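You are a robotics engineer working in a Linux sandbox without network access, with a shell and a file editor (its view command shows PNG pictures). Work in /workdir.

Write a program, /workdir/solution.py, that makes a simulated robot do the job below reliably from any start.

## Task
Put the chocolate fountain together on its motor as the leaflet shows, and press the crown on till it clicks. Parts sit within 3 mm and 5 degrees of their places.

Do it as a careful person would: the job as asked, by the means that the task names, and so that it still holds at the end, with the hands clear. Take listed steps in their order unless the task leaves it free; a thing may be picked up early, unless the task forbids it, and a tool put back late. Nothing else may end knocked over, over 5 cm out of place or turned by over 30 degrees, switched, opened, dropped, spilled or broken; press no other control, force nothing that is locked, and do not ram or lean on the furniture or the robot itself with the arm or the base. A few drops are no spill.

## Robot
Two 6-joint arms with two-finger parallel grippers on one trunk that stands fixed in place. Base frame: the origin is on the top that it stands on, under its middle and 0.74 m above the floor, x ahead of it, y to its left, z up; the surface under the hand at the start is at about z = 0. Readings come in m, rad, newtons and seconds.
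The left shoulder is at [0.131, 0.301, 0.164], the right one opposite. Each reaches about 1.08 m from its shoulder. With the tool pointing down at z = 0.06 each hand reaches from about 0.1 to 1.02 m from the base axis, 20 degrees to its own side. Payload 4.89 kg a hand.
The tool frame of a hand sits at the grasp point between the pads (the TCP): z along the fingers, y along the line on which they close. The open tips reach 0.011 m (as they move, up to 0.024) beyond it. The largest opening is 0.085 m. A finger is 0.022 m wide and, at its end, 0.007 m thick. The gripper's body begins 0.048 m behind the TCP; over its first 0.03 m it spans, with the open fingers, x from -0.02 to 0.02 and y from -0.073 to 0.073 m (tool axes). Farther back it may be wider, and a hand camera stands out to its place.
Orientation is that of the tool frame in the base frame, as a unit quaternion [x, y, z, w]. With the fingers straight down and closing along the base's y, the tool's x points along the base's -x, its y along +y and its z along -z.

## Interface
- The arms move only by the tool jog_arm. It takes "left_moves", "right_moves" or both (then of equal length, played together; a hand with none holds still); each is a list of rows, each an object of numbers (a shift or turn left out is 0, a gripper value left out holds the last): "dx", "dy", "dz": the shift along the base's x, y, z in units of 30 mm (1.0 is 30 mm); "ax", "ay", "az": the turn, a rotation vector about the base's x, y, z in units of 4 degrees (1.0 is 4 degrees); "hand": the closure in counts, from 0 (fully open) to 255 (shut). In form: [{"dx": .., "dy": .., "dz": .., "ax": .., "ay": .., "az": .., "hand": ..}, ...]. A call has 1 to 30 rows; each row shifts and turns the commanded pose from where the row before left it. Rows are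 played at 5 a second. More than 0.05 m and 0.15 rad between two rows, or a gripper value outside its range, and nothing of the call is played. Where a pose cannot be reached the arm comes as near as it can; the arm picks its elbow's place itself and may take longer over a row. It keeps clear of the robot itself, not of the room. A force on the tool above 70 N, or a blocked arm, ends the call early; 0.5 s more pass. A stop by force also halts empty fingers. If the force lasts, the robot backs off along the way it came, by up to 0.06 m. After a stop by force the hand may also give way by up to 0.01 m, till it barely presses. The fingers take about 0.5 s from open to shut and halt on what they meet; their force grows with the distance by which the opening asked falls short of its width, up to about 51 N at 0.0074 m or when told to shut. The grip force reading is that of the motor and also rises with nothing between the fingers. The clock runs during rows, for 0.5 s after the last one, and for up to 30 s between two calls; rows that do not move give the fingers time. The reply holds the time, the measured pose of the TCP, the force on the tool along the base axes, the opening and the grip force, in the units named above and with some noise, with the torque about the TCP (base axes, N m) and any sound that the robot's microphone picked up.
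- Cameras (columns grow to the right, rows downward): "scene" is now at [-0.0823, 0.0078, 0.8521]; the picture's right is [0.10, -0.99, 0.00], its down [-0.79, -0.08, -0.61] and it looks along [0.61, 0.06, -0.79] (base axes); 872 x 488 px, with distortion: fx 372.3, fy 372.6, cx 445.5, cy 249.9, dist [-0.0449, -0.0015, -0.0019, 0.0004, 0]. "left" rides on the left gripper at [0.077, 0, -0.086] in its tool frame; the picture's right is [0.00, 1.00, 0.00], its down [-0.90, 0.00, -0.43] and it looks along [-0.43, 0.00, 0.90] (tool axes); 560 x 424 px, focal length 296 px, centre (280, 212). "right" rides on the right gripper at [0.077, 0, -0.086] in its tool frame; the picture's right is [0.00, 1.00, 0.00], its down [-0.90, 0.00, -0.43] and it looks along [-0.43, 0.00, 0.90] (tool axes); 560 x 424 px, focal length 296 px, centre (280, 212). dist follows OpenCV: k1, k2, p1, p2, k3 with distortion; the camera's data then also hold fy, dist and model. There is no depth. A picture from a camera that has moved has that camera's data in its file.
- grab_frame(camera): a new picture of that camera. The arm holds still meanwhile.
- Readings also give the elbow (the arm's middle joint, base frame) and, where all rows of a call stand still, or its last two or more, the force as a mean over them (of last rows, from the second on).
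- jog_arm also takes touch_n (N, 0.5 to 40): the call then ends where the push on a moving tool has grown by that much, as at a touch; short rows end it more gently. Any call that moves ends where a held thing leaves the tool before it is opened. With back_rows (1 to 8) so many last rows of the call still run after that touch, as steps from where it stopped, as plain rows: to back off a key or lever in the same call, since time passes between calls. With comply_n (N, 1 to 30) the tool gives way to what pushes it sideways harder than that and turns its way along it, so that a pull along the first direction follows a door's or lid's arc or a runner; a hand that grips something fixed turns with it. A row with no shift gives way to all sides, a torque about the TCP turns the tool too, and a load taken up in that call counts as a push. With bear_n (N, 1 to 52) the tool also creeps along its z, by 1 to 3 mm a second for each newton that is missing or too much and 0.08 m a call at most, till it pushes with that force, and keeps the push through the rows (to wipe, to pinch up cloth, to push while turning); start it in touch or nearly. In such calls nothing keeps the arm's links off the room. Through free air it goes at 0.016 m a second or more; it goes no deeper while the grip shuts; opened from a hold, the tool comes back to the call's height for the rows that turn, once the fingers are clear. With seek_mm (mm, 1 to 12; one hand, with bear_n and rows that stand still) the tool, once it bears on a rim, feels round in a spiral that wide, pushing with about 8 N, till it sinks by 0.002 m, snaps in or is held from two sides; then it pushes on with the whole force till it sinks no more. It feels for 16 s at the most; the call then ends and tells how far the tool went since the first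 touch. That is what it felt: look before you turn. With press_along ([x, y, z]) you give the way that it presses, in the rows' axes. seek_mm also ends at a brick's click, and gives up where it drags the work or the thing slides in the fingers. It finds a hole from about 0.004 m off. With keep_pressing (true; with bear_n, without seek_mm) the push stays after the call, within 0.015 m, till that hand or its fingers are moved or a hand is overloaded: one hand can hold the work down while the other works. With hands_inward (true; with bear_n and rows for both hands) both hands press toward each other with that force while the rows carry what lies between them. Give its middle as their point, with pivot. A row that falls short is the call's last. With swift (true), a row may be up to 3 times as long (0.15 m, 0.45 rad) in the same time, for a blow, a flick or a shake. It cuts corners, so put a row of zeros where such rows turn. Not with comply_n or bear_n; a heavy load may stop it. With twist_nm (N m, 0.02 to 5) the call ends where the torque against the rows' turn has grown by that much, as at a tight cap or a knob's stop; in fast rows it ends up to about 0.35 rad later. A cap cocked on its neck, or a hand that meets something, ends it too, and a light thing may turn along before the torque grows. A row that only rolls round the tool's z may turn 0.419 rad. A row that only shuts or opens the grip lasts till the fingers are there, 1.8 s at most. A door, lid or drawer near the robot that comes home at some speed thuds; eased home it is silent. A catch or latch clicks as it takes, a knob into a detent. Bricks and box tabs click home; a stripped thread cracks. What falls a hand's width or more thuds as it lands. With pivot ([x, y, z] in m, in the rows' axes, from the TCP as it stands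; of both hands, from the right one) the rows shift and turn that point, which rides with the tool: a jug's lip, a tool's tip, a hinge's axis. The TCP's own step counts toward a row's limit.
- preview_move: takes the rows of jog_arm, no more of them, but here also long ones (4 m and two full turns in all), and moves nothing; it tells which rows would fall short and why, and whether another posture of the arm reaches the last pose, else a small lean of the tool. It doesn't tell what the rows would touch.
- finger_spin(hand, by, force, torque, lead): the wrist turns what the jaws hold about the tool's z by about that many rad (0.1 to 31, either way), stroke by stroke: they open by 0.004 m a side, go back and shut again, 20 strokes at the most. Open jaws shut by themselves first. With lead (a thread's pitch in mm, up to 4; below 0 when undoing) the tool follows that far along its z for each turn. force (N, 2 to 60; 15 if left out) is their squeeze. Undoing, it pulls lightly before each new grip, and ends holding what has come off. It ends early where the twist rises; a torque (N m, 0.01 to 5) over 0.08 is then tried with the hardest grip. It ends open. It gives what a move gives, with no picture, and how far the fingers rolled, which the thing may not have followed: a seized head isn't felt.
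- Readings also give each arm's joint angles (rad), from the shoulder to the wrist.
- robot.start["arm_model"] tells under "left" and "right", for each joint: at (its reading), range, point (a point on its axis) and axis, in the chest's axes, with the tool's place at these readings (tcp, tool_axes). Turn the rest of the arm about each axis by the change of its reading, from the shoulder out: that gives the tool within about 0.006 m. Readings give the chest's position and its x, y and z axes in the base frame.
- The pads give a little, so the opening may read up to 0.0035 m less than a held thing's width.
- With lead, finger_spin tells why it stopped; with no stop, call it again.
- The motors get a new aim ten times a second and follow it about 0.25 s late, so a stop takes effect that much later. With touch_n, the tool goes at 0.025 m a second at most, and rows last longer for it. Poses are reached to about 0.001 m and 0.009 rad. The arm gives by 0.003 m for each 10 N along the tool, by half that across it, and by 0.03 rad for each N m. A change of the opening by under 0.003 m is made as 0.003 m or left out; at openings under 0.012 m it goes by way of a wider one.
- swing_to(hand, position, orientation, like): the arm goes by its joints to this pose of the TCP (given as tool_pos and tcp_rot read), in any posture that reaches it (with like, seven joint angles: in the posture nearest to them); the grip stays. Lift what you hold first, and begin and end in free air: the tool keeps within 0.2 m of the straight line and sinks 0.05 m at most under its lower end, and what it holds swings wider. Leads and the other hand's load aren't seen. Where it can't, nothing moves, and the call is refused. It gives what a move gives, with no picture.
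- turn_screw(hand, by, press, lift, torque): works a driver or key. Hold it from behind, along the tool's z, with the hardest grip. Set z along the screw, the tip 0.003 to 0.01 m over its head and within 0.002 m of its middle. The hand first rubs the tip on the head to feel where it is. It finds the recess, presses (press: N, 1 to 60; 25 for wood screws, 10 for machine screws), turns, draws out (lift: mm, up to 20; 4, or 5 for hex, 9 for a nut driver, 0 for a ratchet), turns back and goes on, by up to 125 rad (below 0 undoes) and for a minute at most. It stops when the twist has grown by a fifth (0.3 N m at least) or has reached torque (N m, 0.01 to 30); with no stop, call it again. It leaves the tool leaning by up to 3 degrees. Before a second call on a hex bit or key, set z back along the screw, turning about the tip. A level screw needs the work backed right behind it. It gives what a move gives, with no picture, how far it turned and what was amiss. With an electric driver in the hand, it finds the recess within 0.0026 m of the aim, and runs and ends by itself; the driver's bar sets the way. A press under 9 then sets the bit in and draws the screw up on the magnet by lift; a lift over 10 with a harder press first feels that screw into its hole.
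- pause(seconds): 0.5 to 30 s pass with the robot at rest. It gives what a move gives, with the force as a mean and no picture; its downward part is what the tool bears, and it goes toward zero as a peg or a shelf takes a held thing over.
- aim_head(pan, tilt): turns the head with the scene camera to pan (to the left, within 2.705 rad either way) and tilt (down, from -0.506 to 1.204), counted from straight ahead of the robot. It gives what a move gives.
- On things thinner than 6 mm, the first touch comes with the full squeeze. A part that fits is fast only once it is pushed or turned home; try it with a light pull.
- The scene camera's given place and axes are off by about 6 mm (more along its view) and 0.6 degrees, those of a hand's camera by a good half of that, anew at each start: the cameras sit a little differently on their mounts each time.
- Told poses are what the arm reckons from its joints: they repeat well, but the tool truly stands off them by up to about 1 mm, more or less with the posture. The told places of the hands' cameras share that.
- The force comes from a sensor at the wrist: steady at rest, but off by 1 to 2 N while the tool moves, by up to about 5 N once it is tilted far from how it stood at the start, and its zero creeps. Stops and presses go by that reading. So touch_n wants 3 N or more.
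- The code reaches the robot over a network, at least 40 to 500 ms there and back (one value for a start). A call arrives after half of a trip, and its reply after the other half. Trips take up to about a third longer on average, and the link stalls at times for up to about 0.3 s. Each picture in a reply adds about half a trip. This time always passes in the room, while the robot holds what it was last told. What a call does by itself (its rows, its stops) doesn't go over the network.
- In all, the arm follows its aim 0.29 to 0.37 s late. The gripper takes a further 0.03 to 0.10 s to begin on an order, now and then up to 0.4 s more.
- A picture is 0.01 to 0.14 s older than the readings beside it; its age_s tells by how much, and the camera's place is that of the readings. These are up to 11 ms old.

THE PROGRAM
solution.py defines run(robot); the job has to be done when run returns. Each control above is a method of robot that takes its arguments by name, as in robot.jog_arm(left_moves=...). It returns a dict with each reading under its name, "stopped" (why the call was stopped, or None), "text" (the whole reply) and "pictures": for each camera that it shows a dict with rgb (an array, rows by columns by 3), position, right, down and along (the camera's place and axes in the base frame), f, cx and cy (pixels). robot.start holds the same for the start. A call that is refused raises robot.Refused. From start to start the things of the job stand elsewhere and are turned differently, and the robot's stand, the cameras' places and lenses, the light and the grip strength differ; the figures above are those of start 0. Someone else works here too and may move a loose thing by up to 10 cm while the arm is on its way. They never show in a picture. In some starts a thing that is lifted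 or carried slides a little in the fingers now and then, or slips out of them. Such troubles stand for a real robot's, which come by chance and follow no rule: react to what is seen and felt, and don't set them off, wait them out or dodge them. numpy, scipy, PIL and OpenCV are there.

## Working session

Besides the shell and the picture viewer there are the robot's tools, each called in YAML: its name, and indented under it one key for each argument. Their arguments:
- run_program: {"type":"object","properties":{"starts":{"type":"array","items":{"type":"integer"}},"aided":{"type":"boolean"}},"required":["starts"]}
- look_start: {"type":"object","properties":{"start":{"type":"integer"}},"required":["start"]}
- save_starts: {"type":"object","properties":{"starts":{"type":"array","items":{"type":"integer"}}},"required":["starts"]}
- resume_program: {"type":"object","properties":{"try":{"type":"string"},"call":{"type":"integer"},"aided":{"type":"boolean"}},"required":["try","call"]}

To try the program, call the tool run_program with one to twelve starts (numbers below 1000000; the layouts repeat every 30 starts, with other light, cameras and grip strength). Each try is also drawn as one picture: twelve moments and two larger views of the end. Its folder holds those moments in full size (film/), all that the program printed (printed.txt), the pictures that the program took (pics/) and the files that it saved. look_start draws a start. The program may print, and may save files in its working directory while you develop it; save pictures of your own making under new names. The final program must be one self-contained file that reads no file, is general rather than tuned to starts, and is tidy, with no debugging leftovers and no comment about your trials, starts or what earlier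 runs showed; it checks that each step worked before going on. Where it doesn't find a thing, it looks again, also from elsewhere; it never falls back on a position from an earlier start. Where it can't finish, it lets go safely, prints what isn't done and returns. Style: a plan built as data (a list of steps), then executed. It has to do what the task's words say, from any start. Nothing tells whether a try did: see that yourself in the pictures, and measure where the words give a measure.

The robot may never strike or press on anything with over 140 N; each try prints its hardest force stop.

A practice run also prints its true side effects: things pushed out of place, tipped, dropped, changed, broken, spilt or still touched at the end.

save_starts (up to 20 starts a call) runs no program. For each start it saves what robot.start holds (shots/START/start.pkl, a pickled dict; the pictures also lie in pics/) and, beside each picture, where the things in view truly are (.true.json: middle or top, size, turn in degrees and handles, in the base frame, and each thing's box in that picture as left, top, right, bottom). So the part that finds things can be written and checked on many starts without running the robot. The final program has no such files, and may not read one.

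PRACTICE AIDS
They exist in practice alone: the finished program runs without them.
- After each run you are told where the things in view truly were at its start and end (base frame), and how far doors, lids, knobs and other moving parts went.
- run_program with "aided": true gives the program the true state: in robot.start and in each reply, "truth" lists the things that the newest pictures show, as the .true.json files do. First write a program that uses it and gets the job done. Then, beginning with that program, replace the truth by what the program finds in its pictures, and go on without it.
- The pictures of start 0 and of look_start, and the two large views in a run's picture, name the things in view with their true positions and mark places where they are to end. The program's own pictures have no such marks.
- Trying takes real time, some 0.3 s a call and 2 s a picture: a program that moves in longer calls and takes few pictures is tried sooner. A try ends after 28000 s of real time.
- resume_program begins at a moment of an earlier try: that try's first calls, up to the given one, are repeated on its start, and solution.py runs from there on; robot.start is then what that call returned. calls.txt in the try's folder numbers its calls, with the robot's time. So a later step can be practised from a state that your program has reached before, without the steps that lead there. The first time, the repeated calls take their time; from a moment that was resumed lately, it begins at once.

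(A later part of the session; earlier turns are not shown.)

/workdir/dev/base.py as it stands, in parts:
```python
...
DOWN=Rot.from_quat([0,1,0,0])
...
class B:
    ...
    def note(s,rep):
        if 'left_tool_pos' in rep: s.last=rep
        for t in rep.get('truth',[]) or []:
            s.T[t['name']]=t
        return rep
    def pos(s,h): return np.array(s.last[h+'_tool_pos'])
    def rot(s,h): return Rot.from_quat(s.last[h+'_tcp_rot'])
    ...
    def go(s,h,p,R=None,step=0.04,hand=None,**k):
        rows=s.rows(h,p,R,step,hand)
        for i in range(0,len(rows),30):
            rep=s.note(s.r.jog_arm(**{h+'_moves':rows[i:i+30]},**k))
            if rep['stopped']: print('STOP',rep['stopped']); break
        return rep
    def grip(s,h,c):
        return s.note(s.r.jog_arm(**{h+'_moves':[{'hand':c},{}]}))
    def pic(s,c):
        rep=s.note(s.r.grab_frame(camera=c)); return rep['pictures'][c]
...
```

View /workdir/pics/a.png

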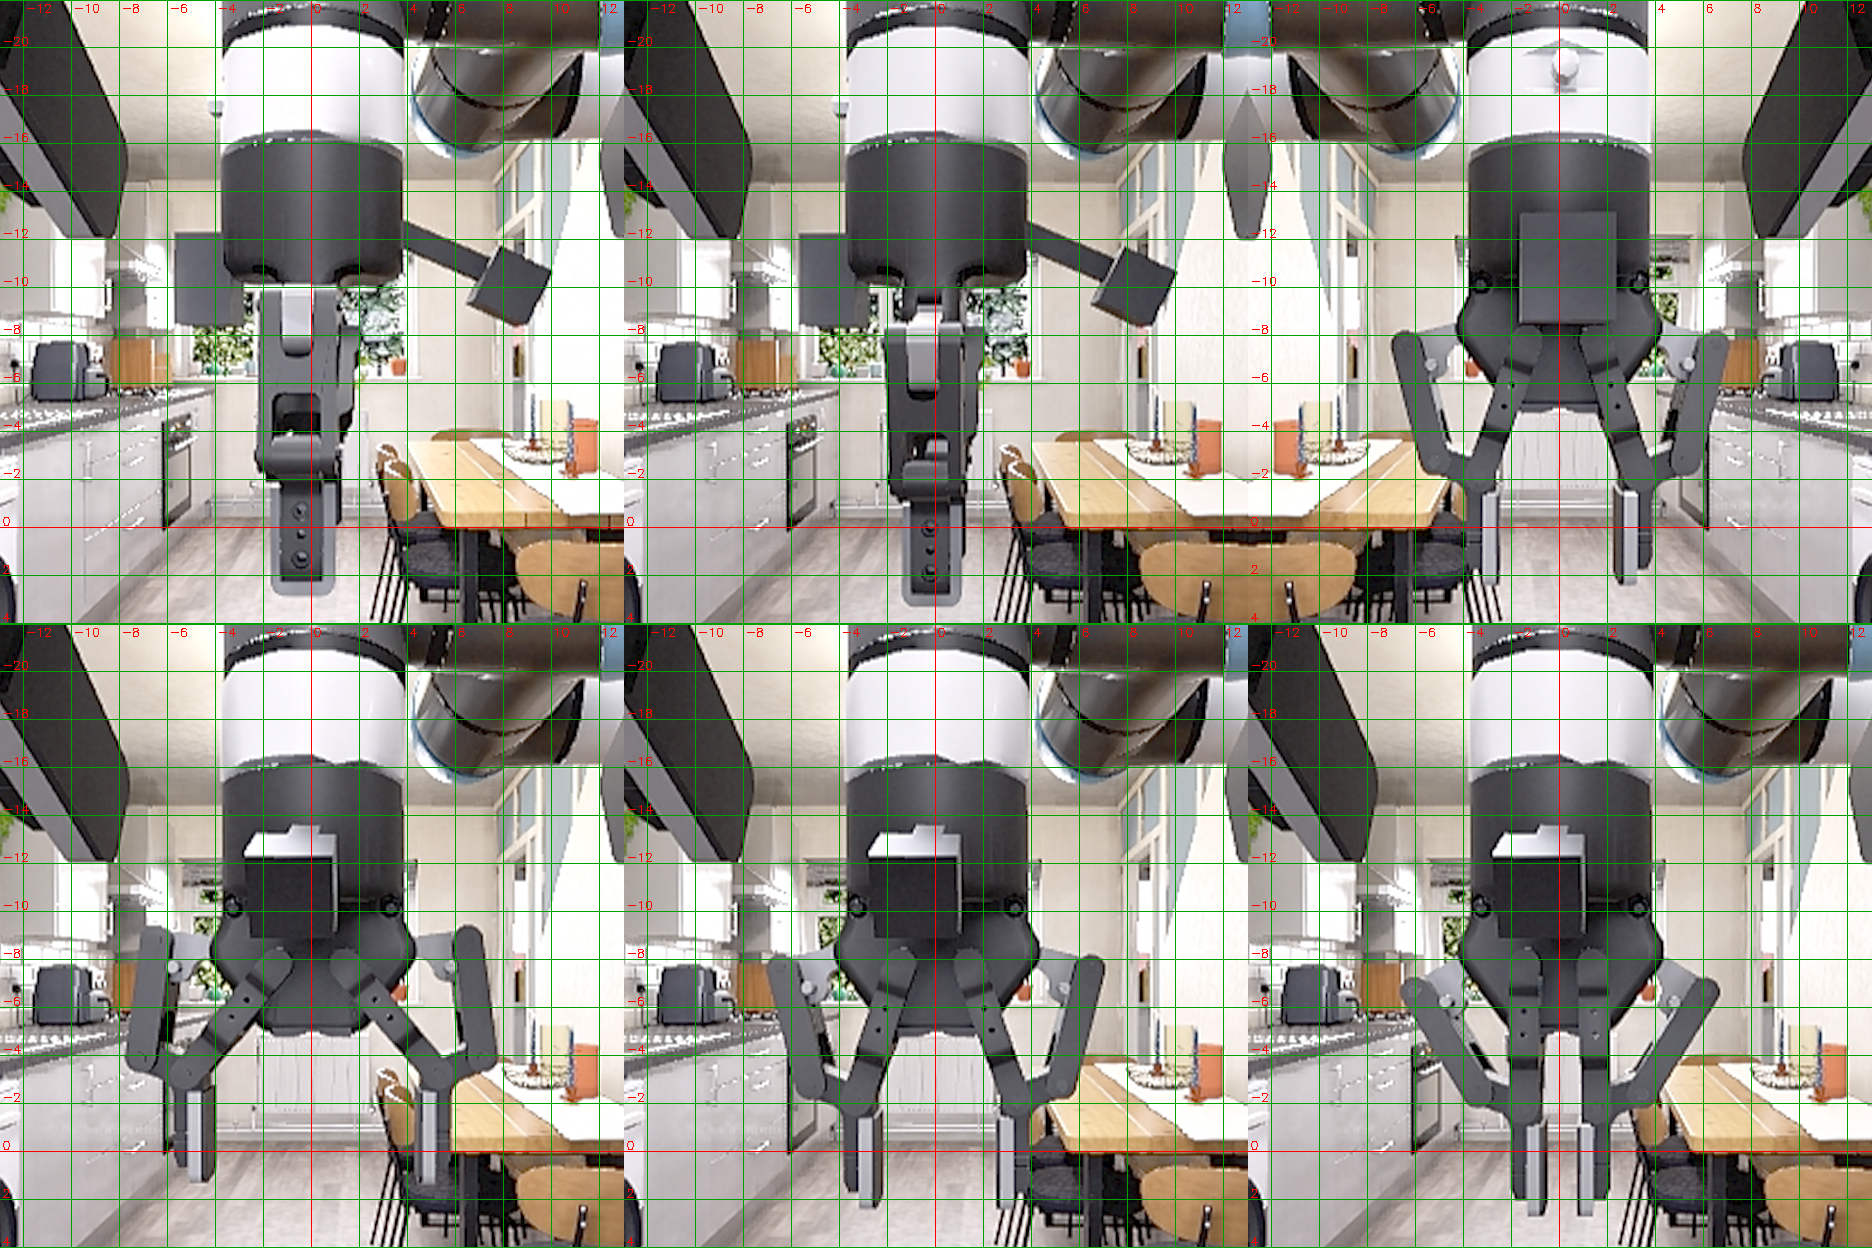

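View /workdir/pics/b.png

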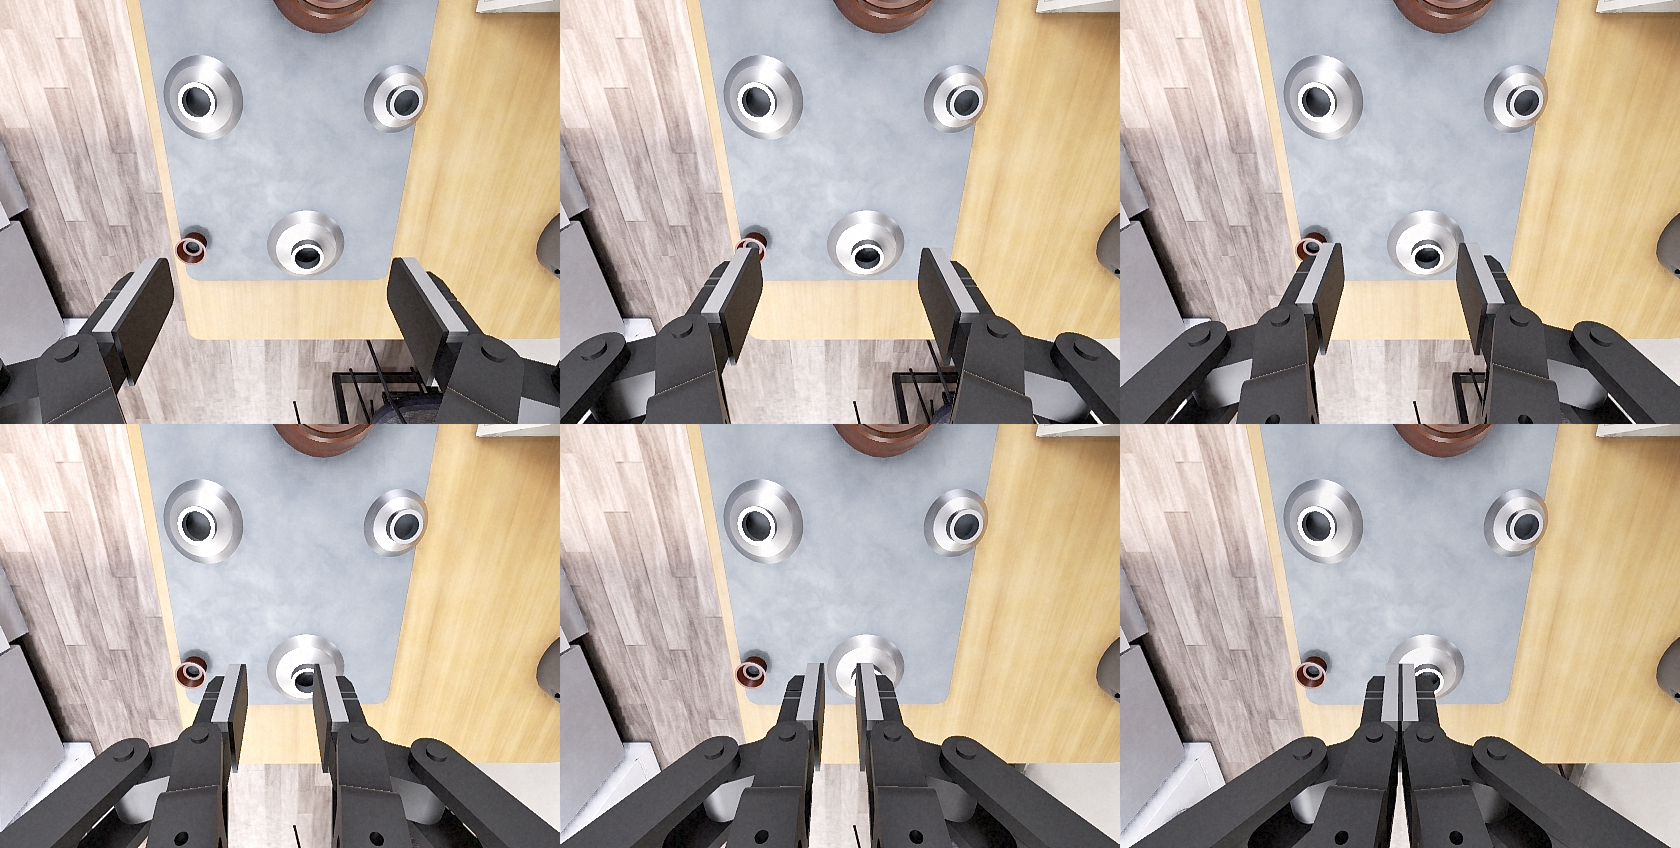

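```bash
cd /workdir; cat > dev/lf.py <<'E'
import cv2,pickle,json,numpy as np
def proj(p,X):
    d=X-p['position']; z=d@p['along']; x=d@p['right']/z; y=d@p['down']/z
    k1,k2,p1,p2,k3=p['dist']; r2=x*x+y*y; s=1+k1*r2+k2*r2**2+k3*r2**3
    x,y=x*s+2*p1*x*y+p2*(r2+2*x*x),y*s+p1*(r2+2*y*y)+2*p2*x*y
    return np.stack([p['cx']-.5+p['f']*x,p['cy']-.5+p['fy']*y],-1)
L=[]
for s in [0,6,9,28]:
    p=pickle.load(open(f'shots/{s}/start.pkl','rb'))['pictures']['scene']
    t=[t for t in json.load(open(f'shots/{s}/pics/000_scene.true.json'))['things'] if 'leaf' in t['name']][0]
    a=np.radians(t['yaw']-90); f=np.array([np.cos(a),np.sin(a),0]); l=np.array([-np.sin(a),np.cos(a),0]); c=np.array(t['centre'])*[1,1,0]
    im=cv2.resize(p['rgb'][270:480,330:700],None,fx=2.5,fy=2.5,interpolation=cv2.INTER_CUBIC)
    for (u,v,z) in [(0.0965,.21,0),(0.0965,-.21,0),(-0.0965,.21,0),(-0.0965,-.21,0),(-0.04,.21,.265),(-0.04,-.21,.265),(-0.06,.21,.265),(-0.06,-.21,.265)]:
        q=(proj(p,c+u*f+v*l+[0,0,z])+.5-[330,270])*2.5
        cv2.circle(im,tuple(q.astype(int)),3,(255,0,0) if u!=-0.06 else (0,255,0),-1)
    L.append(im)
cv2.imwrite('pics/a.png',np.vstack([np.hstack(L[:2]),np.hstack(L[2:])])[...,::-1])
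E
python3 dev/lf.py; cat runs/005_start0/printed.txt | head -20
```

```text
fountain motor [0.5039  0.07    0.13751] 4.8
fountain motor [0.53206556 0.07       0.12953663] 10.7
fountain motor [0.5       0.1316327 0.1423296] 18.0
fountain basin [ 0.4856  -0.18     0.11154] 25.4
fountain basin [ 0.51798468 -0.18        0.10453785] 31.1
fountain basin [ 0.486      -0.1009638   0.11719072] 38.7
fountain tower [0.6715  0.033   0.20745] 45.7
STOP stopped in row 4 (right hand): the arm was blocked (upper arm on something outside); the commanded pose is now the measured one
STOP stopped in row 2 (right hand): the arm was blocked (upper arm on something outside); the commanded pose is now the measured one
fountain tower [0.69114644 0.033      0.20753541] 50.4
STOP stopped in row 2 (right hand): the arm was blocked (upper arm on something outside); the commanded pose is now the measured one
fountain auger [ 0.6385  -0.29     0.22945] 55.9
fountain auger [ 0.65814644 -0.29        0.22953541] 60.4
fountain tower [ 0.659      -0.04380047  0.15583611] 67.5
STOP stopped in row 13 (right hand): the arm was blocked (upper arm on something outside); the commanded pose is now the measured one
fountain auger [ 0.626      -0.21319953  0.17083611] 74.3
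large fountain tier [0.5192  0.43    0.08848] 81.4
large fountain tier [0.54314644 0.43       0.07953541] 87.6
large fountain tier [0.4841743  0.43       0.08260734] 94.8
medium fountain tier [0.6572  0.21    0.08848] 101.9
```

View /workdir/pics/a.png

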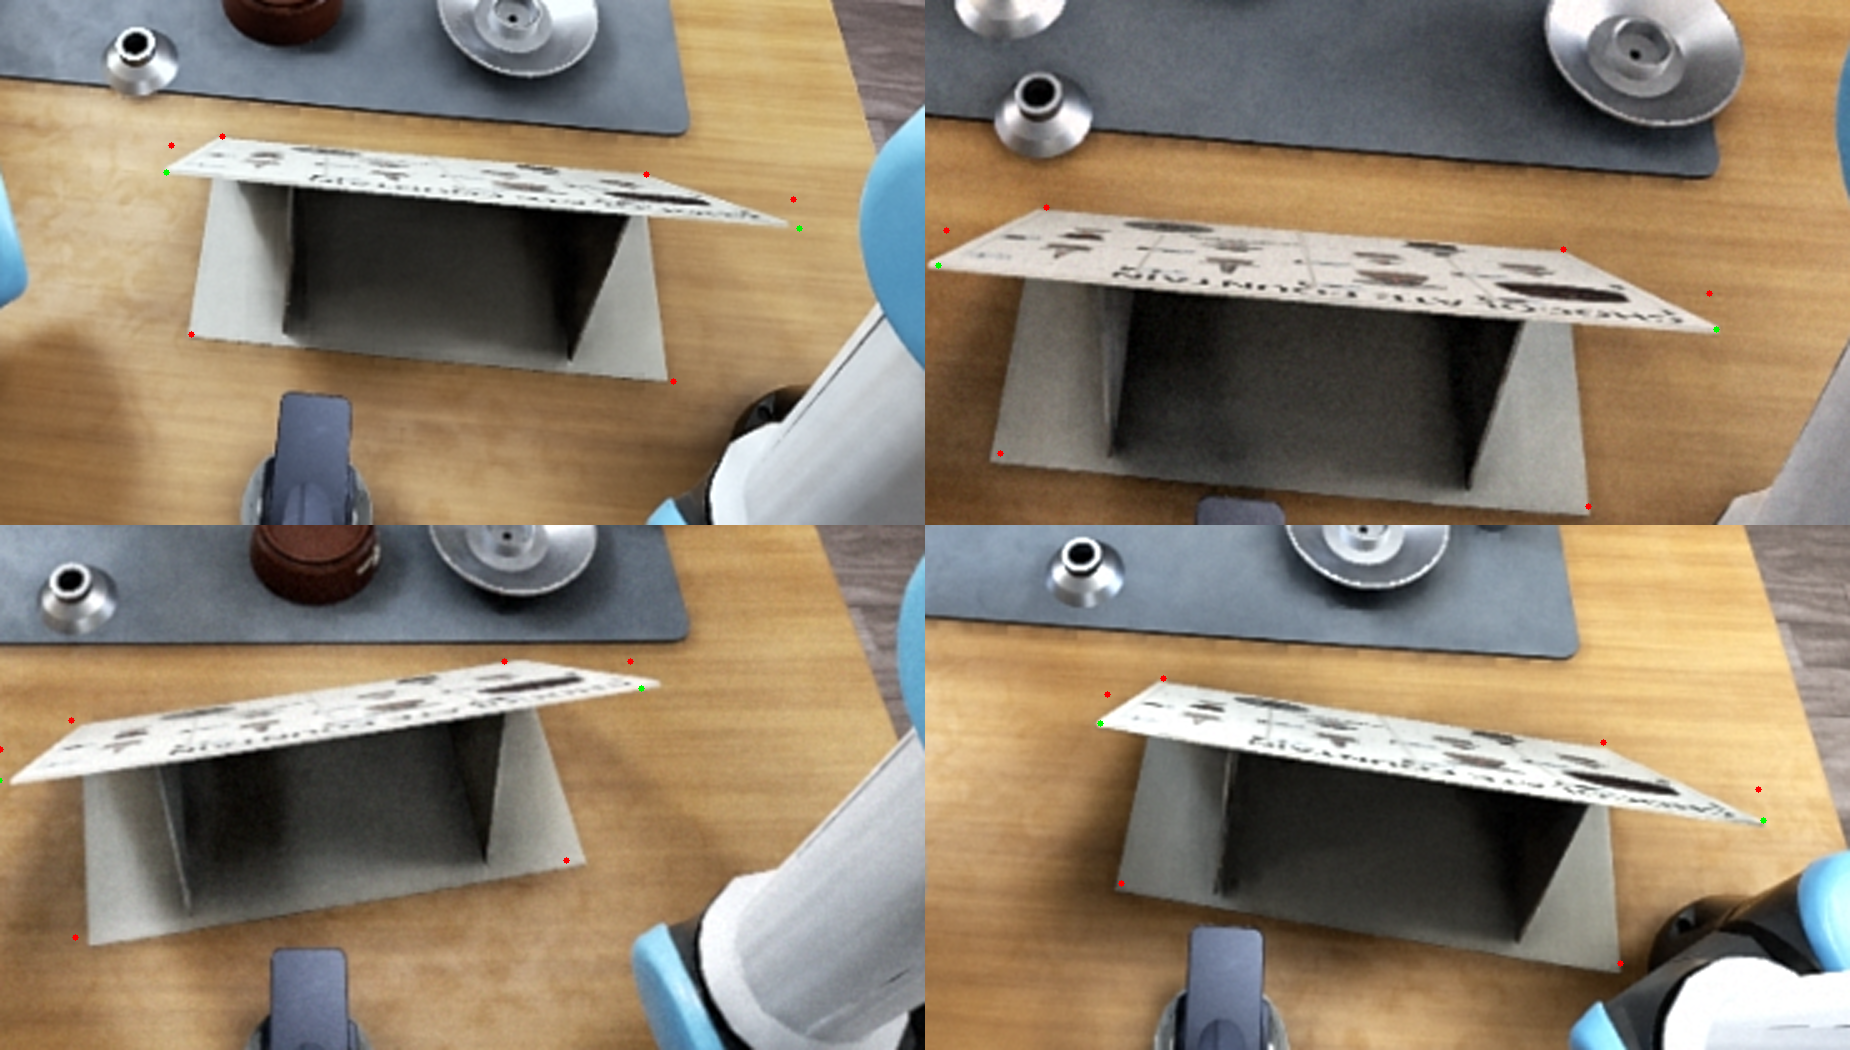

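```bash
cd /workdir; cat > dev/kin.py <<'E'
import numpy as np
from scipy.spatial.transform import Rotation as Rot
UP=np.array([0,0,1.])
def unit(v): return v/np.linalg.norm(v,axis=-1,keepdims=True)
def dot(a,b): return np.sum(a*b,axis=-1)
def tool_axes(yaw,tilt):
    """yaw: heading to which the camera looks; tilt: lean of fingers toward that heading (camera underneath if > 0)"""
    yaw,tilt=np.broadcast_arrays(np.asarray(yaw,float),np.asarray(tilt,float))
    f=np.stack([np.cos(yaw),np.sin(yaw),0*yaw],-1)
    z=f*np.sin(tilt)[...,None]-UP*np.cos(tilt)[...,None]
    y=np.cross(UP,f)
    return np.stack([np.cross(y,z),y,z],-1)
def posture(side,p,R):
    m=np.array([1,-1.,1]) if side=='left' else np.ones(3)
    x,z=R[...,0]*m,R[...,2]*m
    base=np.array([0.06,-0.42,0.164])
    w=p*m-0.242*z-base
    rho=np.hypot(w[...,0],w[...,1])
    q0=np.arctan2(w[...,1],w[...,0])-np.arcsin(np.clip(0.134/rho,-1,1))
    u=np.stack([np.cos(q0),np.sin(q0),0*q0],-1); l=np.cross(UP,u)
    e=unit(np.cross(z,l))
    v=w-0.1*e-0.134*l
    d=np.linalg.norm(v,axis=-1)
    c=(d*d-0.425**2-0.392**2)/(2*0.425*0.392)
    q2=np.arccos(np.clip(c,-1,1))
    q1=np.arctan2(dot(v,u),v[...,2])-np.arctan2(0.392*np.sin(q2),0.425+0.392*np.cos(q2))
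    q3=q1+q2+np.pi/2-np.arctan2(dot(e,u),e[...,2])
    q4=np.arccos(np.clip(dot(z,l),-1,1))
    q5=np.arctan2(-dot(x,np.cross(z,e)),-dot(x,e))
    el=0.425*(u*np.sin(q1)[...,None]+UP*np.cos(q1)[...,None])
    q=np.stack([q0,q1,q2,q3,q4,q5],-1)
    o=0*u
    links=[(o-0.16*UP,o+0.02*UP,0.075),(o,o+0.15*l,0.065),(0.138*l,el+0.138*l,0.055),(el+0.15*l,el+0.02*l,0.062),(el+0.007*l,v+0.007*l,0.045),(v-0.01*l,v+0.15*l,0.045),(w-0.1*e,w+0.015*e,0.045),(w-0.02*z,w+0.11*z,0.042)]
    return q,c,[((a+base)*m,(b+base)*m,r) for a,b,r in links]
def leaflet_dist(P,c,yaw):
    f=np.array([np.cos(yaw),np.sin(yaw),0]); l=np.cross(UP,f)
    d=P-np.array([c[0],c[1],0]); q=np.stack([d@f,d[...,2]],-1); v=np.maximum(np.abs(d@l)-0.21,0)
    tri=np.array([[0.0965,0],[-0.058,0.265],[-0.0965,0]])
    best=np.inf; ins=True
    for a,b in zip(tri,np.roll(tri,-1,0)):
        t=np.clip((q-a)@(b-a)/((b-a)@(b-a)),0,1)
        best=np.minimum(best,np.linalg.norm(q-a-t[...,None]*(b-a),axis=-1))
        ins=ins&((b-a)[0]*(q-a)[...,1]-(b-a)[1]*(q-a)[...,0]>0)
    return np.hypot(np.where(ins,0,best),v)
def clear(side,p,R,c,yaw):
    q,cc,links=posture(side,p,R)
    t=np.linspace(0,1,20)[:,None]
    return q,cc,np.stack([leaflet_dist(a[...,None,:]+t*(b-a)[...,None,:],c,yaw).min(-1)-r for a,b,r in links],-1)
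if __name__=='__main__':
    import pickle,json
    np.set_printoptions(precision=3,suppress=True,linewidth=150)
    print(posture('right',np.array([0.4062,-0.1006,0.3239]),Rot.from_quat([0.976,-0.042,-0.213,0.01]).as_matrix())[0],[0.374,0.115,1.463,1.175,1.419,-2.712])
    print(posture('right',np.array([0.5301,0.0816,0.433]),Rot.from_quat([0.599,-0.598,-0.378,-0.376]).as_matrix())[0],[0.295,0.161,1.662,2.363,0.527,-0.962])
    print(posture('left',np.array([0.55,0.2497,0.3302]),Rot.from_quat([0.708,0.706,-0.001,-0.001]).as_matrix())[0],[0.073,0.023,1.59,1.611,1.569,-1.501])
    P,T=pickle.load(open('runs/005_start0/parts.pkl','rb'))
    for k in P:
      if 'tier' in k or 'crown' in k: continue
      for p in P[k]:
        y=p['right']; z=p['along']*0.903-p['down']*0.43; x=np.cross(y,z); R=np.stack([x,y,z],-1)
        tcp=p['position']-R@[0.077,0,-0.086]
        q,cc,d=clear('right',tcp,R,(0.229,-0.094),0)
        print(k,tcp,q,d[2])
E
python3 dev/kin.py
```

```text
[ 0.375  0.116  1.463  1.175  1.419 -2.712] [0.374, 0.115, 1.463, 1.175, 1.419, -2.712]
[ 0.295  0.16   1.663  2.364  0.528 -0.961] [0.295, 0.161, 1.662, 2.363, 0.527, -0.962]
[ 0.073  0.024  1.589  1.61   1.571 -1.501] [0.073, 0.023, 1.59, 1.611, 1.569, -1.501]
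fountain motor [0.504 0.069 0.137] [0.629 0.467 1.537 2.003 1.569 0.63 ] 0.0851040361336716
fountain motor [0.532 0.069 0.129] [0.528 0.694 1.146 1.459 1.359 0.486] 0.03266292677639964
fountain motor [0.5   0.131 0.142] [0.839 0.886 0.802 1.208 1.964 2.504] 0.04656652438784437
fountain basin [ 0.485 -0.181  0.112] [0.236 0.126 2.077 2.203 1.573 0.236] 0.07221499265825615
fountain basin [ 0.519 -0.18   0.104] [0.182 0.39  1.692 1.656 1.494 0.163] 0.033787389212953454
fountain basin [ 0.486 -0.102  0.117] [0.604 0.434 1.664 1.718 2.062 2.273] 0.08624142951266903
fountain tower [0.672 0.032 0.208] [0.46  0.66  1.038 1.699 1.574 0.46 ] 0.029323964793036124
fountain tower [0.685 0.035 0.261] [0.417 0.925 0.39  1.063 1.454 0.4  ] -0.02668077997658038
fountain auger [ 0.639 -0.29   0.229] [-0.006  0.236  1.609  1.852  1.573 -0.006] 0.02910805480751299
fountain auger [ 0.659 -0.291  0.23 ] [-0.008  0.544  1.119  1.224  1.57  -0.009] -0.012377246266854353
tower side [ 0.659 -0.044  0.156] [ 0.14   0.477  1.667  2.262  0.877 -1.383] 0.01525321784520773
auger side [ 0.64  -0.134  0.253] [ 0.227  0.838  0.591  0.746  1.511 -3.062] -0.032592531884056294
```

```bash
cd /workdir; cat > dev/lay.py <<'E'
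import json,numpy as np
def layout(s):
    T={}
    for ss in (s%30,s%30+30):
      for c in ['scene','left','right']:
        try:
            for t in json.load(open(f'/workdir/shots/{ss}/pics/000_{c}.true.json'))['things']: T[t['name']]=t
        except FileNotFoundError: pass
    out={}
    for n,t in T.items():
        k=n.replace('fountain','').replace('tier','').replace('auger stand','stand').strip()
        out[k]=np.array(t['centre'][:2]+[np.radians(t['yaw']-90)])
    return out
E
cat > dev/feas.py <<'E'
from kin import *; from lay import layout
Y=np.radians(np.arange(-180,180,10))
def best(side,xy,zs,tilt,lf):
    R=tool_axes(Y,np.radians(tilt)); cl=np.full(len(Y),0.099)
    for z in zs:
        q,cc,d=clear(side,np.tile([xy[0],xy[1],z],(len(Y),1)),R,lf[:2],lf[2])
        ok=(cc<0.97)&(q[:,2]<2.8)&(np.abs(q[:,5])<3.0)
        cl=np.minimum(cl,np.where(ok,d.min(-1),-0.099))
    return int(cl.max()*1000)
for s in range(30):
    L=layout(s)
    if 'leaflet' not in L: print(s,'no leaflet'); continue
    lf=L['leaflet']; out=f'{s:2d} '
    for n,zp,zq,tl in [('basin',(0.05,0.15),(0.10,0.15),(0,20)),('tower',(0.15,0.3),(0.21,0.3),(0,20)),('auger',(0.19,0.43),(0.25,0.43),(0,20)),('large',(0.05,0.3),(0.16,0.3),(-60,))]:
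        out+=f'| {n} '
        for side in ['right','left']:
            out+=side[0]+' '+','.join(f"{min(best(side,L[n],zp,t,lf),best(side,L['motor'],zq,t,lf)):3d}" for t in tl)+' '
    print(out)
E
python3 dev/feas.py
```

```text
 0 | basin r  54, 61 l  96, 99 | tower r  29, 54 l  99, 99 | auger r  28, 44 l -99,-99 | large r  -6 l  99 
 1 | basin r   3,  3 l  70, 99 | tower r   3,  3 l -99, 99 | auger r -11,  3 l -99,-99 | large r   3 l  99 
 2 | basin r  34, 51 l  86, 99 | tower r  16, 37 l  73, 99 | auger r   5, 25 l -99,-99 | large r  23 l  99 
 3 | basin r  10, 10 l  99, 99 | tower r  10, 10 l  99, 99 | auger r  10, 10 l -99,-99 | large r -21 l  99 
 4 | basin r  42, 42 l  99, 99 | tower r  -2, 34 l  99, 99 | auger r  20, 37 l -99,-99 | large r  36 l  99 
 5 | basin r  25, 25 l  99, 99 | tower r  25, 25 l  93, 99 | auger r  15, 25 l -99,-99 | large r -15 l  99 
 6 | basin r  -4, 23 l  10, 43 | tower r -10, 13 l  26, 46 | auger r   0, 19 l -99,-99 | large r -11 l  79 
 7 | basin r  -3,  6 l  99, 99 | tower r  -1,  6 l  99, 99 | auger r -20,-10 l -99,-99 | large r -17 l  99 
 8 | basin r  22, 45 l  69, 94 | tower r  -7, 11 l -99, 46 | auger r -11,  9 l -99,-99 | large r  15 l  88 
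 9 | basin r  88, 99 l  35, 57 | tower r  42, 67 l -99, 20 | auger r  57, 77 l -99,-99 | large r   9 l  60 
10 | basin r  30, 47 l  96, 99 | tower r  12, 32 l  84, 99 | auger r -13,  6 l -99,-99 | large r  12 l  99 
11 | basin r  56, 66 l  74, 94 | tower r  17, 37 l -99, 48 | auger r  25, 46 l -99,-99 | large r -54 l  99 
12 | basin r   4,  4 l  96, 99 | tower r   4,  4 l  99, 99 | auger r   0,  4 l -99,-99 | large r   4 l  99 
13 | basin r  16, 16 l  99, 99 | tower r   3, 16 l  99, 99 | auger r   9, 16 l -99,-99 | large r  16 l  99 
14 | basin r  16, 36 l  46, 67 | tower r -13,  5 l -99, 33 | auger r -18,  2 l -99,-99 | large r -23 l  99 
15 | basin r   0,  0 l  98, 99 | tower r   0,  0 l -99, 99 | auger r   0,  0 l -99,-99 | large r   0 l  99 
16 | basin r  17, 33 l  95, 99 | tower r  15, 36 l  99, 99 | auger r  -7,  8 l -99,-99 | large r -21 l  99 
17 | basin r  -5,  6 l  99, 99 | tower r -33,-15 l -99, 66 | auger r -22,-11 l -99,-99 | large r  10 l  99 
18 | basin r   0,  9 l  97, 99 | tower r -99, -6 l  99, 99 | auger r -18, -6 l -99,-99 | large r -31 l  99 
19 | basin r -14,  2 l  78, 99 | tower r -12,  0 l  39, 94 | auger r -43,-21 l -99,-99 | large r   0 l  99 
20 | basin r  96, 99 l  55, 74 | tower r  57, 73 l -99, 17 | auger r  64, 82 l -99,-99 | large r -17 l  25 
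21 | basin r  78, 95 l  41, 61 | tower r  33, 59 l -99, 18 | auger r  43, 63 l -99,-99 | large r -18 l  98 
22 | basin r  22, 42 l  69, 88 | tower r  35, 59 l  99, 99 | auger r  -5, 13 l -99,-99 | large r  -4 l  99 
23 | basin r  37, 37 l  99, 99 | tower r   9, 29 l -99, 65 | auger r  18, 34 l -99,-99 | large r   0 l  99 
24 | basin r  14, 29 l  35, 79 | tower r   8, 26 l -99,-99 | auger r -22, -1 l -99,-99 | large r  29 l  99 
25 | basin r  60, 60 l  80, 99 | tower r  51, 60 l  55, 94 | auger r  34, 54 l -99,-99 | large r  26 l  99 
26 no leaflet
27 no leaflet
28 | basin r   0, 13 l  99, 99 | tower r -23, -8 l  42, 99 | auger r -99,-11 l -99,-99 | large r -47 l  99 
29 | basin r  22, 46 l  93, 99 | tower r  35, 49 l  60, 95 | auger r -99, 49 l -99,-99 | large r -55 l  99 
```

```bash
cd /workdir; cat > dev/feas.py <<'E'
from kin import *; from lay import layout
Y=np.radians(np.arange(-180,180,10))
def best(side,xy,zs,tilt,lf):
    R=tool_axes(Y,np.radians(tilt)); cl=np.full(len(Y),0.099); why=np.zeros(len(Y),int)
    for z in zs:
        q,cc,d=clear(side,np.tile([xy[0],xy[1],z],(len(Y),1)),R,lf[:2],lf[2])
        ok=(cc<0.985)&(q[:,2]<2.8)&(np.abs(q[:,5])<3.0)&(q[:,4]>0.3)&(q[:,4]<2.84)
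        c=np.where(ok,d.min(-1),-0.099); why=np.where(c<cl,d.argmin(-1),why)
        cl=np.minimum(cl,c)
    i=cl.argmax()
    return f"{int(cl[i]*1000):3d}/{why[i]}@{np.degrees(Y[i]):4.0f}"
for s in range(30):
    L=layout(s)
    if 'leaflet' not in L: print(s,'no leaflet'); continue
    lf=L['leaflet']; out=f'{s:2d} '
    for t in (0,-30,-45,-60,-80):
        out+=f'|{t} '+best('right',L['auger'],(0.19,0.24),t,lf)+' '+best('right',L['motor'],(0.25,0.41),t,lf)
    print(out)
E
python3 dev/feas.py
```

```text
 0 |0  28/2@-170  61/0@-180|-30  51/1@ 110  61/0@-180|-45  58/1@ 120  61/0@-180|-60  55/2@ 120  61/0@-130|-80  14/2@ 130  61/0@ 130
 1 |0 -11/1@-180   3/0@-180|-30   3/0@  70   3/0@-180|-45   3/0@  80   3/0@-180|-60   3/0@  80   3/0@-180|-80 -12/2@  80   3/0@-120
 2 |0   5/1@-170  55/0@-180|-30  32/1@ 100  55/0@-180|-45  40/1@ 110  55/0@-180|-60  42/2@ 110  55/0@-180|-80  10/2@  90  51/2@ 120
 3 |0  10/0@-170  10/0@-180|-30  10/0@-180  10/0@-180|-45  10/0@  60  10/0@-180|-60  10/0@  70  10/0@-130|-80  10/0@  90  10/0@-120
 4 |0  20/1@-170  42/0@-180|-30  42/0@ 100  42/0@-180|-45  42/0@ 100  42/0@-180|-60  42/0@ 100  42/0@-180|-80  17/2@  90  42/0@ 120
 5 |0  15/1@-170  25/0@-180|-30  25/0@  80  25/0@-180|-45  25/0@  80  25/0@-180|-60  25/0@  90  25/0@-180|-80  13/2@  90  25/0@ 120
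 6 |0   0/1@-170  32/2@-180|-30  28/2@ 110  76/2@-180|-45  34/2@ 130  81/2@ 170|-60  29/2@ 120  76/2@ 160|-80  -7/2@  90  50/2@ 170
 7 |0 -20/1@-170   6/0@-180|-30  -5/1@ 100   6/0@-180|-45   0/1@ 110   6/0@-180|-60   4/1@ 110   6/0@-180|-80 -12/2@  90   6/0@ 120
 8 |0 -11/1@-170  72/1@-180|-30  19/1@ 110  92/1@ 130|-45  27/2@ 130  98/0@ 130|-60  22/2@ 110  98/0@ 130|-80  -9/2@  90  71/2@ 120
 9 |0  57/1@-170  99/0@-180|-30  85/1@ 120  99/0@-180|-45  91/2@ 130  99/0@-120|-60  83/2@ 120  99/0@ 100|-80  39/2@  90  99/0@ 110
10 |0 -13/1@-170  58/1@-180|-30  14/1@ 100  61/0@-180|-45  24/2@ 110  61/0@-180|-60  23/2@ 110  61/0@ 120|-80  -6/2@  90  61/0@ 130
11 |0  25/1@-170  66/0@-180|-30  53/2@ 110  66/0@-180|-45  60/2@ 120  66/0@-180|-60  56/2@ 120  66/0@-130|-80  16/2@  90  66/0@ 120
12 |0   0/1@-180   4/0@-180|-30   4/0@  60   4/0@-180|-45   4/0@  70   4/0@-180|-60   4/0@  80   4/0@-180|-80   4/0@  90   4/0@-130
13 |0   9/1@-170  16/0@-180|-30  16/0@  80  16/0@-180|-45  16/0@  80  16/0@-180|-60  16/0@  90  16/0@-180|-80   4/2@  90  16/0@-120
14 |0 -18/1@-170  59/1@-180|-30  11/1@ 120  79/1@ 130|-45  18/2@ 130  84/0@ 130|-60  13/2@ 110  84/0@ 130|-80 -18/2@  90  64/2@ 120
15 |0   0/0@-180   0/0@-180|-30   0/0@  50   0/0@-180|-45   0/0@  60   0/0@-180|-60   0/0@  70   0/0@-180|-80   0/0@  80   0/0@-130
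16 |0  -7/1@-170  45/0@-180|-30  15/1@ 100  45/0@-180|-45  23/1@ 110  45/0@-180|-60  24/2@ 110  45/0@ 100|-80  -8/2@  90  45/0@ 110
17 |0 -22/1@-170  10/0@-180|-30  -6/1@ 100  10/0@-180|-45   0/1@ 100  10/0@-180|-60   3/1@ 110  10/0@-180|-80 -20/2@  90  10/0@ 120
18 |0 -18/1@-170   9/0@-180|-30  -1/1@ 100   9/0@-180|-45   4/1@ 100   9/0@-180|-60   8/1@ 110   9/0@-180|-80 -19/2@  90   9/0@-120
19 |0 -43/1@-170  17/1@-180|-30 -14/1@ 100  23/0@-180|-45  -6/1@ 100  23/0@-180|-60   0/1@ 110  23/0@-180|-80 -15/2@  90  23/0@-180
20 |0  64/1@-170  99/0@-180|-30  91/1@ 110  99/0@-180|-45  99/0@ 130  99/0@-130|-60  91/2@ 120  99/0@-110|-80  51/2@ -20  99/0@ 120
21 |0  43/1@-170  99/0@-180|-30  72/2@ 120  99/0@-180|-45  77/2@ 130  99/0@-180|-60  70/2@ 120  99/0@ 120|-80  29/2@  90  86/2@ 120
22 |0  -5/1@-170  27/2@-180|-30  20/2@ 110  62/0@-180|-45  28/1@ 130  62/0@-180|-60  25/2@ 120  62/0@-180|-80 -11/2@  90  50/2@ 170
23 |0  18/1@-170  37/0@-180|-30  37/0@ 100  37/0@-180|-45  37/0@  90  37/0@-180|-60  37/0@ 100  37/0@-180|-80  16/2@  90  37/0@ 110
24 |0 -22/1@-180  29/0@-180|-30   8/2@  80  29/0@-180|-45  19/2@ 100  29/0@-180|-60  15/2@ 100  29/0@-180|-80 -22/2@  70  29/0@ 110
25 |0  34/1@-170  60/0@-180|-30  60/0@ 110  60/0@-180|-45  60/0@ 110  60/0@-180|-60  60/0@ 110  60/0@-130|-80  21/2@  90  60/0@ 110
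26 no leaflet
27 no leaflet
28 |0 -25/1@-170  -5/2@-180|-30  -6/1@ 100  23/0@-180|-45   0/1@ 110  23/0@-180|-60   5/1@ 110  23/0@-180|-80  -5/2@ 100  23/0@-180
29 |0  31/2@-170 -99/2@-180|-30  49/0@ 110  49/0@-180|-45  49/0@ 100  49/0@-180|-60  49/0@ 110  49/0@-180|-80  14/2@ 130  49/0@-180
```

```bash
cd /workdir; sed -i "s/for t in (0,-30,-45,-60,-80)/for t in (-30,-45,-60,-75,45)/; s/best('right'/best('left'/g" dev/feas.py; python3 dev/feas.py
```

```text
 0 |-30  65/2@ 120  99/0@-180|-45  73/2@ 150  99/0@-150|-60  61/2@ 150  99/0@-130|-75  31/2@ 110  99/0@-120|45  75/2@ -40  99/0@-170
 1 |-30  14/2@ 120  99/0@-180|-45  54/2@ 110  99/0@-170|-60  57/2@  80  99/0@-140|-75  51/2@  80  99/0@-130|45  54/2@ -70  99/0@-170
 2 |-30  50/2@ 120  99/0@-180|-45  60/2@ 120  99/0@-180|-60  49/2@ 120  99/0@-140|-75  20/2@ 110  99/0@-120|45  62/2@ -50  99/0@-150
 3 |-30  99/0@  90  99/0@-180|-45  99/0@  70  99/0@-150|-60  99/0@  60  99/0@-130|-75  99/0@  70  99/0@-120|45  99/0@-110  99/0@-180
 4 |-30  63/2@ 120  99/0@-180|-45  75/2@ 120  99/0@-180|-60  64/2@ 120  99/0@-150|-75  41/2@  70  99/0@-120|45  76/2@ -50  99/0@-150
 5 |-30  82/2@ 120  99/0@-180|-45  91/2@ 120  99/0@-180|-60  83/2@  90  99/0@-180|-75  77/2@  70  99/0@-180|45  91/2@ -60  99/0@-140
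 6 |-30  16/2@ 150  99/0@-180|-45  26/2@ 150  99/0@-180|-60  20/2@ 160  99/0@-180|-75  -1/2@ 160  80/2@-170|45  26/2@ -30  99/0@ -10
 7 |-30  91/2@ 120  99/0@-180|-45  99/0@ 120  99/0@-170|-60  89/2@ 120  99/0@-140|-75  68/2@  70  99/0@-120|45  99/0@ -60  99/0@-170
 8 |-30  36/2@ 150  99/0@-180|-45  49/2@ 150  99/0@-160|-60  42/2@ 150  99/0@-140|-75  14/2@ 160  99/0@-130|45  49/2@ -30  99/0@-130
 9 |-30  11/2@ 150  99/0@-180|-45  21/2@ 150  99/0@-150|-60  14/2@ 160  99/0@-130|-75  -2/2@ 160  85/7@-130|45  21/2@ -30  99/0@ -40
10 |-30  44/2@ 120  99/0@-180|-45  54/2@ 150  99/0@-160|-60  44/2@ 150  99/0@-140|-75  14/2@ 160  99/0@-130|45  56/2@ -40  99/0@-160
11 |-30  48/2@ 120  99/0@-180|-45  55/2@ 120  99/0@-170|-60  45/2@ 120  99/0@-140|-75  36/2@  70  99/0@-130|45  55/2@ -50  99/0@-160
12 |-30  41/2@ 120  99/0@-180|-45  69/2@ 120  99/0@-180|-60  62/2@ 120  99/0@-140|-75  46/2@  70  99/0@-130|45  69/2@ -60  99/0@-150
13 |-30  77/2@ 120  99/0@-180|-45  89/2@ 110  99/0@-180|-60  84/2@  90  99/0@-140|-75  81/2@  70  99/0@-130|45  89/2@ -70  99/0@-180
14 |-30  15/2@ 120  99/0@-180|-45  24/2@ 150  99/0@-180|-60  16/2@ 150  99/0@-140|-75   2/2@  70  99/0@-130|45  26/2@ -40  99/0@ -60
15 |-30  31/2@ 120  99/0@-180|-45  70/2@ 120  99/0@-180|-60  65/2@ 110  99/0@-180|-75  50/2@  70  99/0@-180|45  70/2@ -60  99/0@-130
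16 |-30  59/2@ 120  99/0@-180|-45  70/2@ 120  99/0@-150|-60  58/2@ 120  99/0@-130|-75  30/2@  70  99/0@-130|45  71/2@ -50  99/0@-170
17 |-30  73/2@ 120  99/0@-180|-45  84/2@ 120  99/0@-170|-60  75/2@ 110  99/0@-140|-75  66/2@  70  99/0@-130|45  84/2@ -60  99/0@-180
18 |-30  71/2@ 120  99/0@-180|-45  81/2@ 120  99/0@-160|-60  75/2@  90  99/0@-140|-75  71/2@  70  99/0@-130|45  81/2@ -60  99/0@-180
19 |-30  48/2@ 120  99/0@-180|-45  59/2@ 120  99/0@-180|-60  50/2@ 110  99/0@-180|-75  42/2@  70  99/0@-120|45  59/2@ -60  99/0@-150
20 |-30  39/2@ 160  99/0@-180|-45  47/2@ 160  99/0@-150|-60  42/2@ 170  99/0@-130|-75  21/2@ 160  99/0@-130|45  47/2@ -20  99/0@  30
21 |-30  15/2@ 120  99/0@-180|-45  23/2@ 120  99/0@-180|-60  16/2@ 100  99/0@-140|-75  12/2@  70  99/0@-130|45  24/2@ -50  99/0@ -30
22 |-30  42/2@ 120  99/0@-180|-45  49/2@ 120  99/0@-180|-60  39/2@ 120  99/0@-180|-75  27/2@  80  99/0@-120|45  50/2@ -50  99/0@ -40
23 |-30  59/2@ 120  99/0@-180|-45  74/2@ 120  99/0@-180|-60  63/2@ 120  99/0@-140|-75  36/2@  70  99/0@-130|45  74/2@ -50  99/0@-160
24 |-30 -99/2@-180  99/0@-180|-45 -99/3@-180  99/0@-180|-60  -3/2@ 100  99/0@-180|-75 -11/2@ 100  99/0@-180|45 -99/2@-180  99/0@-130
25 |-30  56/2@ 120  99/0@-180|-45  65/2@ 120  99/0@-180|-60  62/2@  80  99/0@-140|-75  59/2@  70  99/0@-130|45  65/2@ -60  99/0@-170
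26 no leaflet
27 no leaflet
28 |-30  92/2@ 120  99/0@-180|-45  97/2@ 120  99/0@-180|-60  85/2@ 120  99/0@-180|-75  65/2@  80  99/0@-150|45  98/2@ -50  99/0@-150
29 |-30  73/2@ 120  99/0@-180|-45  79/2@ 120  99/0@-180|-60  73/2@  90  99/0@-180|-75  67/2@  80  99/0@-170|45  79/2@ -60  99/0@-140
```

```bash
cd /workdir; (cat dev/base.py; sed '/^if __name__/,$d' dev/kin.py) > solution.py; cat >> solution.py <<'E'
def TA(y,t): return Rot.from_matrix(tool_axes(np.radians(y),np.radians(t)))
def tip(w): return 0.0105+np.sqrt(0.0571**2-(w/2-0.0049)**2)-0.043
def cnt(w): return float(np.clip((0.0853-w)/0.0003353,0,255))
def run(robot):
    b=B(robot); P=[]
    def show(tag,h):
        r=b.last; print(tag,r['time_s'],r[h+'_tool_pos'],r[h+'_force'],r[h+'_gripper_width'],r[h+'_finger_force'],r['stopped'],[l for l in r['text'].split('\n') if not l.startswith(('left','right','chest','head','time'))])
    def snap(tag,h):
        p=b.pic(h); P.append((tag,p,b.pos(h),b.rot(h).as_matrix(),b.last[h+'_gripper_width'],dict(b.T)))
    def do(h,name,tilt,y0,y1,zg,w,seat,carry,lead):
        R=TA(y0,tilt); b.pic('scene'); t=b.T[name]; c=np.array(t['centre']); z0=t['foot_top_z'][0]
        hold=np.array([0,0,tip(w)-0.008])
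        b.go(h,[*b.pos(h)[:2],max(0.33,b.pos(h)[2])])
        b.go(h,np.array([c[0],c[1],0.33])-R.apply(hold),R,hand=cnt(w+0.025))
        b.go(h,np.array([c[0],c[1],z0+zg+0.06])-R.apply(hold),R); snap(name+' pre',h)
        c=np.array(b.T[name]['centre'])
        b.go(h,np.array([c[0],c[1],z0+zg+0.06])-R.apply(hold),R)
        b.go(h,np.array([c[0],c[1],z0+zg])-R.apply(hold),R,step=0.01); snap(name+' at',h)
        b.grip(h,255); show(name+' grip',h); snap(name+' gripped',h)
        b.go(h,np.array([c[0],c[1],z0+zg+0.05])-R.apply(hold),R,step=0.01)
        b.note(robot.pause(seconds=0.5)); show('lifted',h); print(b.last[h+'_mean force'])
        b.go(h,np.array([c[0],c[1],carry+zg])-R.apply(hold),R); snap(name+' up',h); print(b.T[name])
        m=np.array(b.T['fountain motor']['centre']); R=TA(y1,tilt)
        b.go(h,np.array([m[0],m[1],carry+zg])-R.apply(hold),R)
        b.go(h,np.array([m[0],m[1],lead+zg])-R.apply(hold),R,step=0.02); snap(name+' over',h); print(b.T[name])
        b.go(h,np.array([m[0],m[1],seat+zg-0.006])-R.apply(hold),R,step=0.005,touch_n=6); show('down',h)
        print('  foot z',(b.pos(h)+R.apply(hold))[2]-zg); snap(name+' down',h); print(b.T[name])
        if 'crown' in name:
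            for i in range(12):
                b.note(robot.jog_arm(**{h+'_moves':[{'dz':-0.002/0.03},{},{}]})); show('press',h)
                if 'click' in b.last['text'] or abs(b.last[h+'_force'][2])>50: break
            b.go(h,b.pos(h)+[0,0,0.002],R)
        b.grip(h,cnt(w+0.02)); show('open',h)
        b.go(h,b.pos(h)-R.apply([0,0,0.06]),R,step=0.02); snap(name+' after',h); print(b.T[name])
        b.go(h,[*b.pos(h)[:2],0.36],R)
    do('right','fountain basin',0,0,0,0.028,0.054,0.064,0.11,0.085)
    b.go('right',[0.45,-0.3,0.36],DOWN)
    do('left','fountain tower',0,-90,-90,0.125,0.028,0.076,0.13,0.11)
    b.go('left',[0.5,0.45,0.36],DOWN)
    do('right','fountain auger',-45,110,110,0.163,0.014,0.076,0.24,0.235)
    b.go('right',[0.45,-0.3,0.4],DOWN)
    do('left','large fountain tier',-60,90,90,0.038,0.048,0.076+0.056-0.012,0.26,0.25)
    do('left','medium fountain tier',-60,90,90,0.038,0.043,0.076+0.086-0.012,0.26,0.25)
    do('left','small fountain tier',-60,90,90,0.038,0.038,0.076+0.116-0.012,0.26,0.25)
    do('left','fountain crown',0,0,0,0.022,0.048,0.076+0.150-0.012,0.26,0.25)
    b.pic('scene'); print(b.T)
    pickle.dump(P,open('asm.pkl','wb'))
E
```

```text
(no output)
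```

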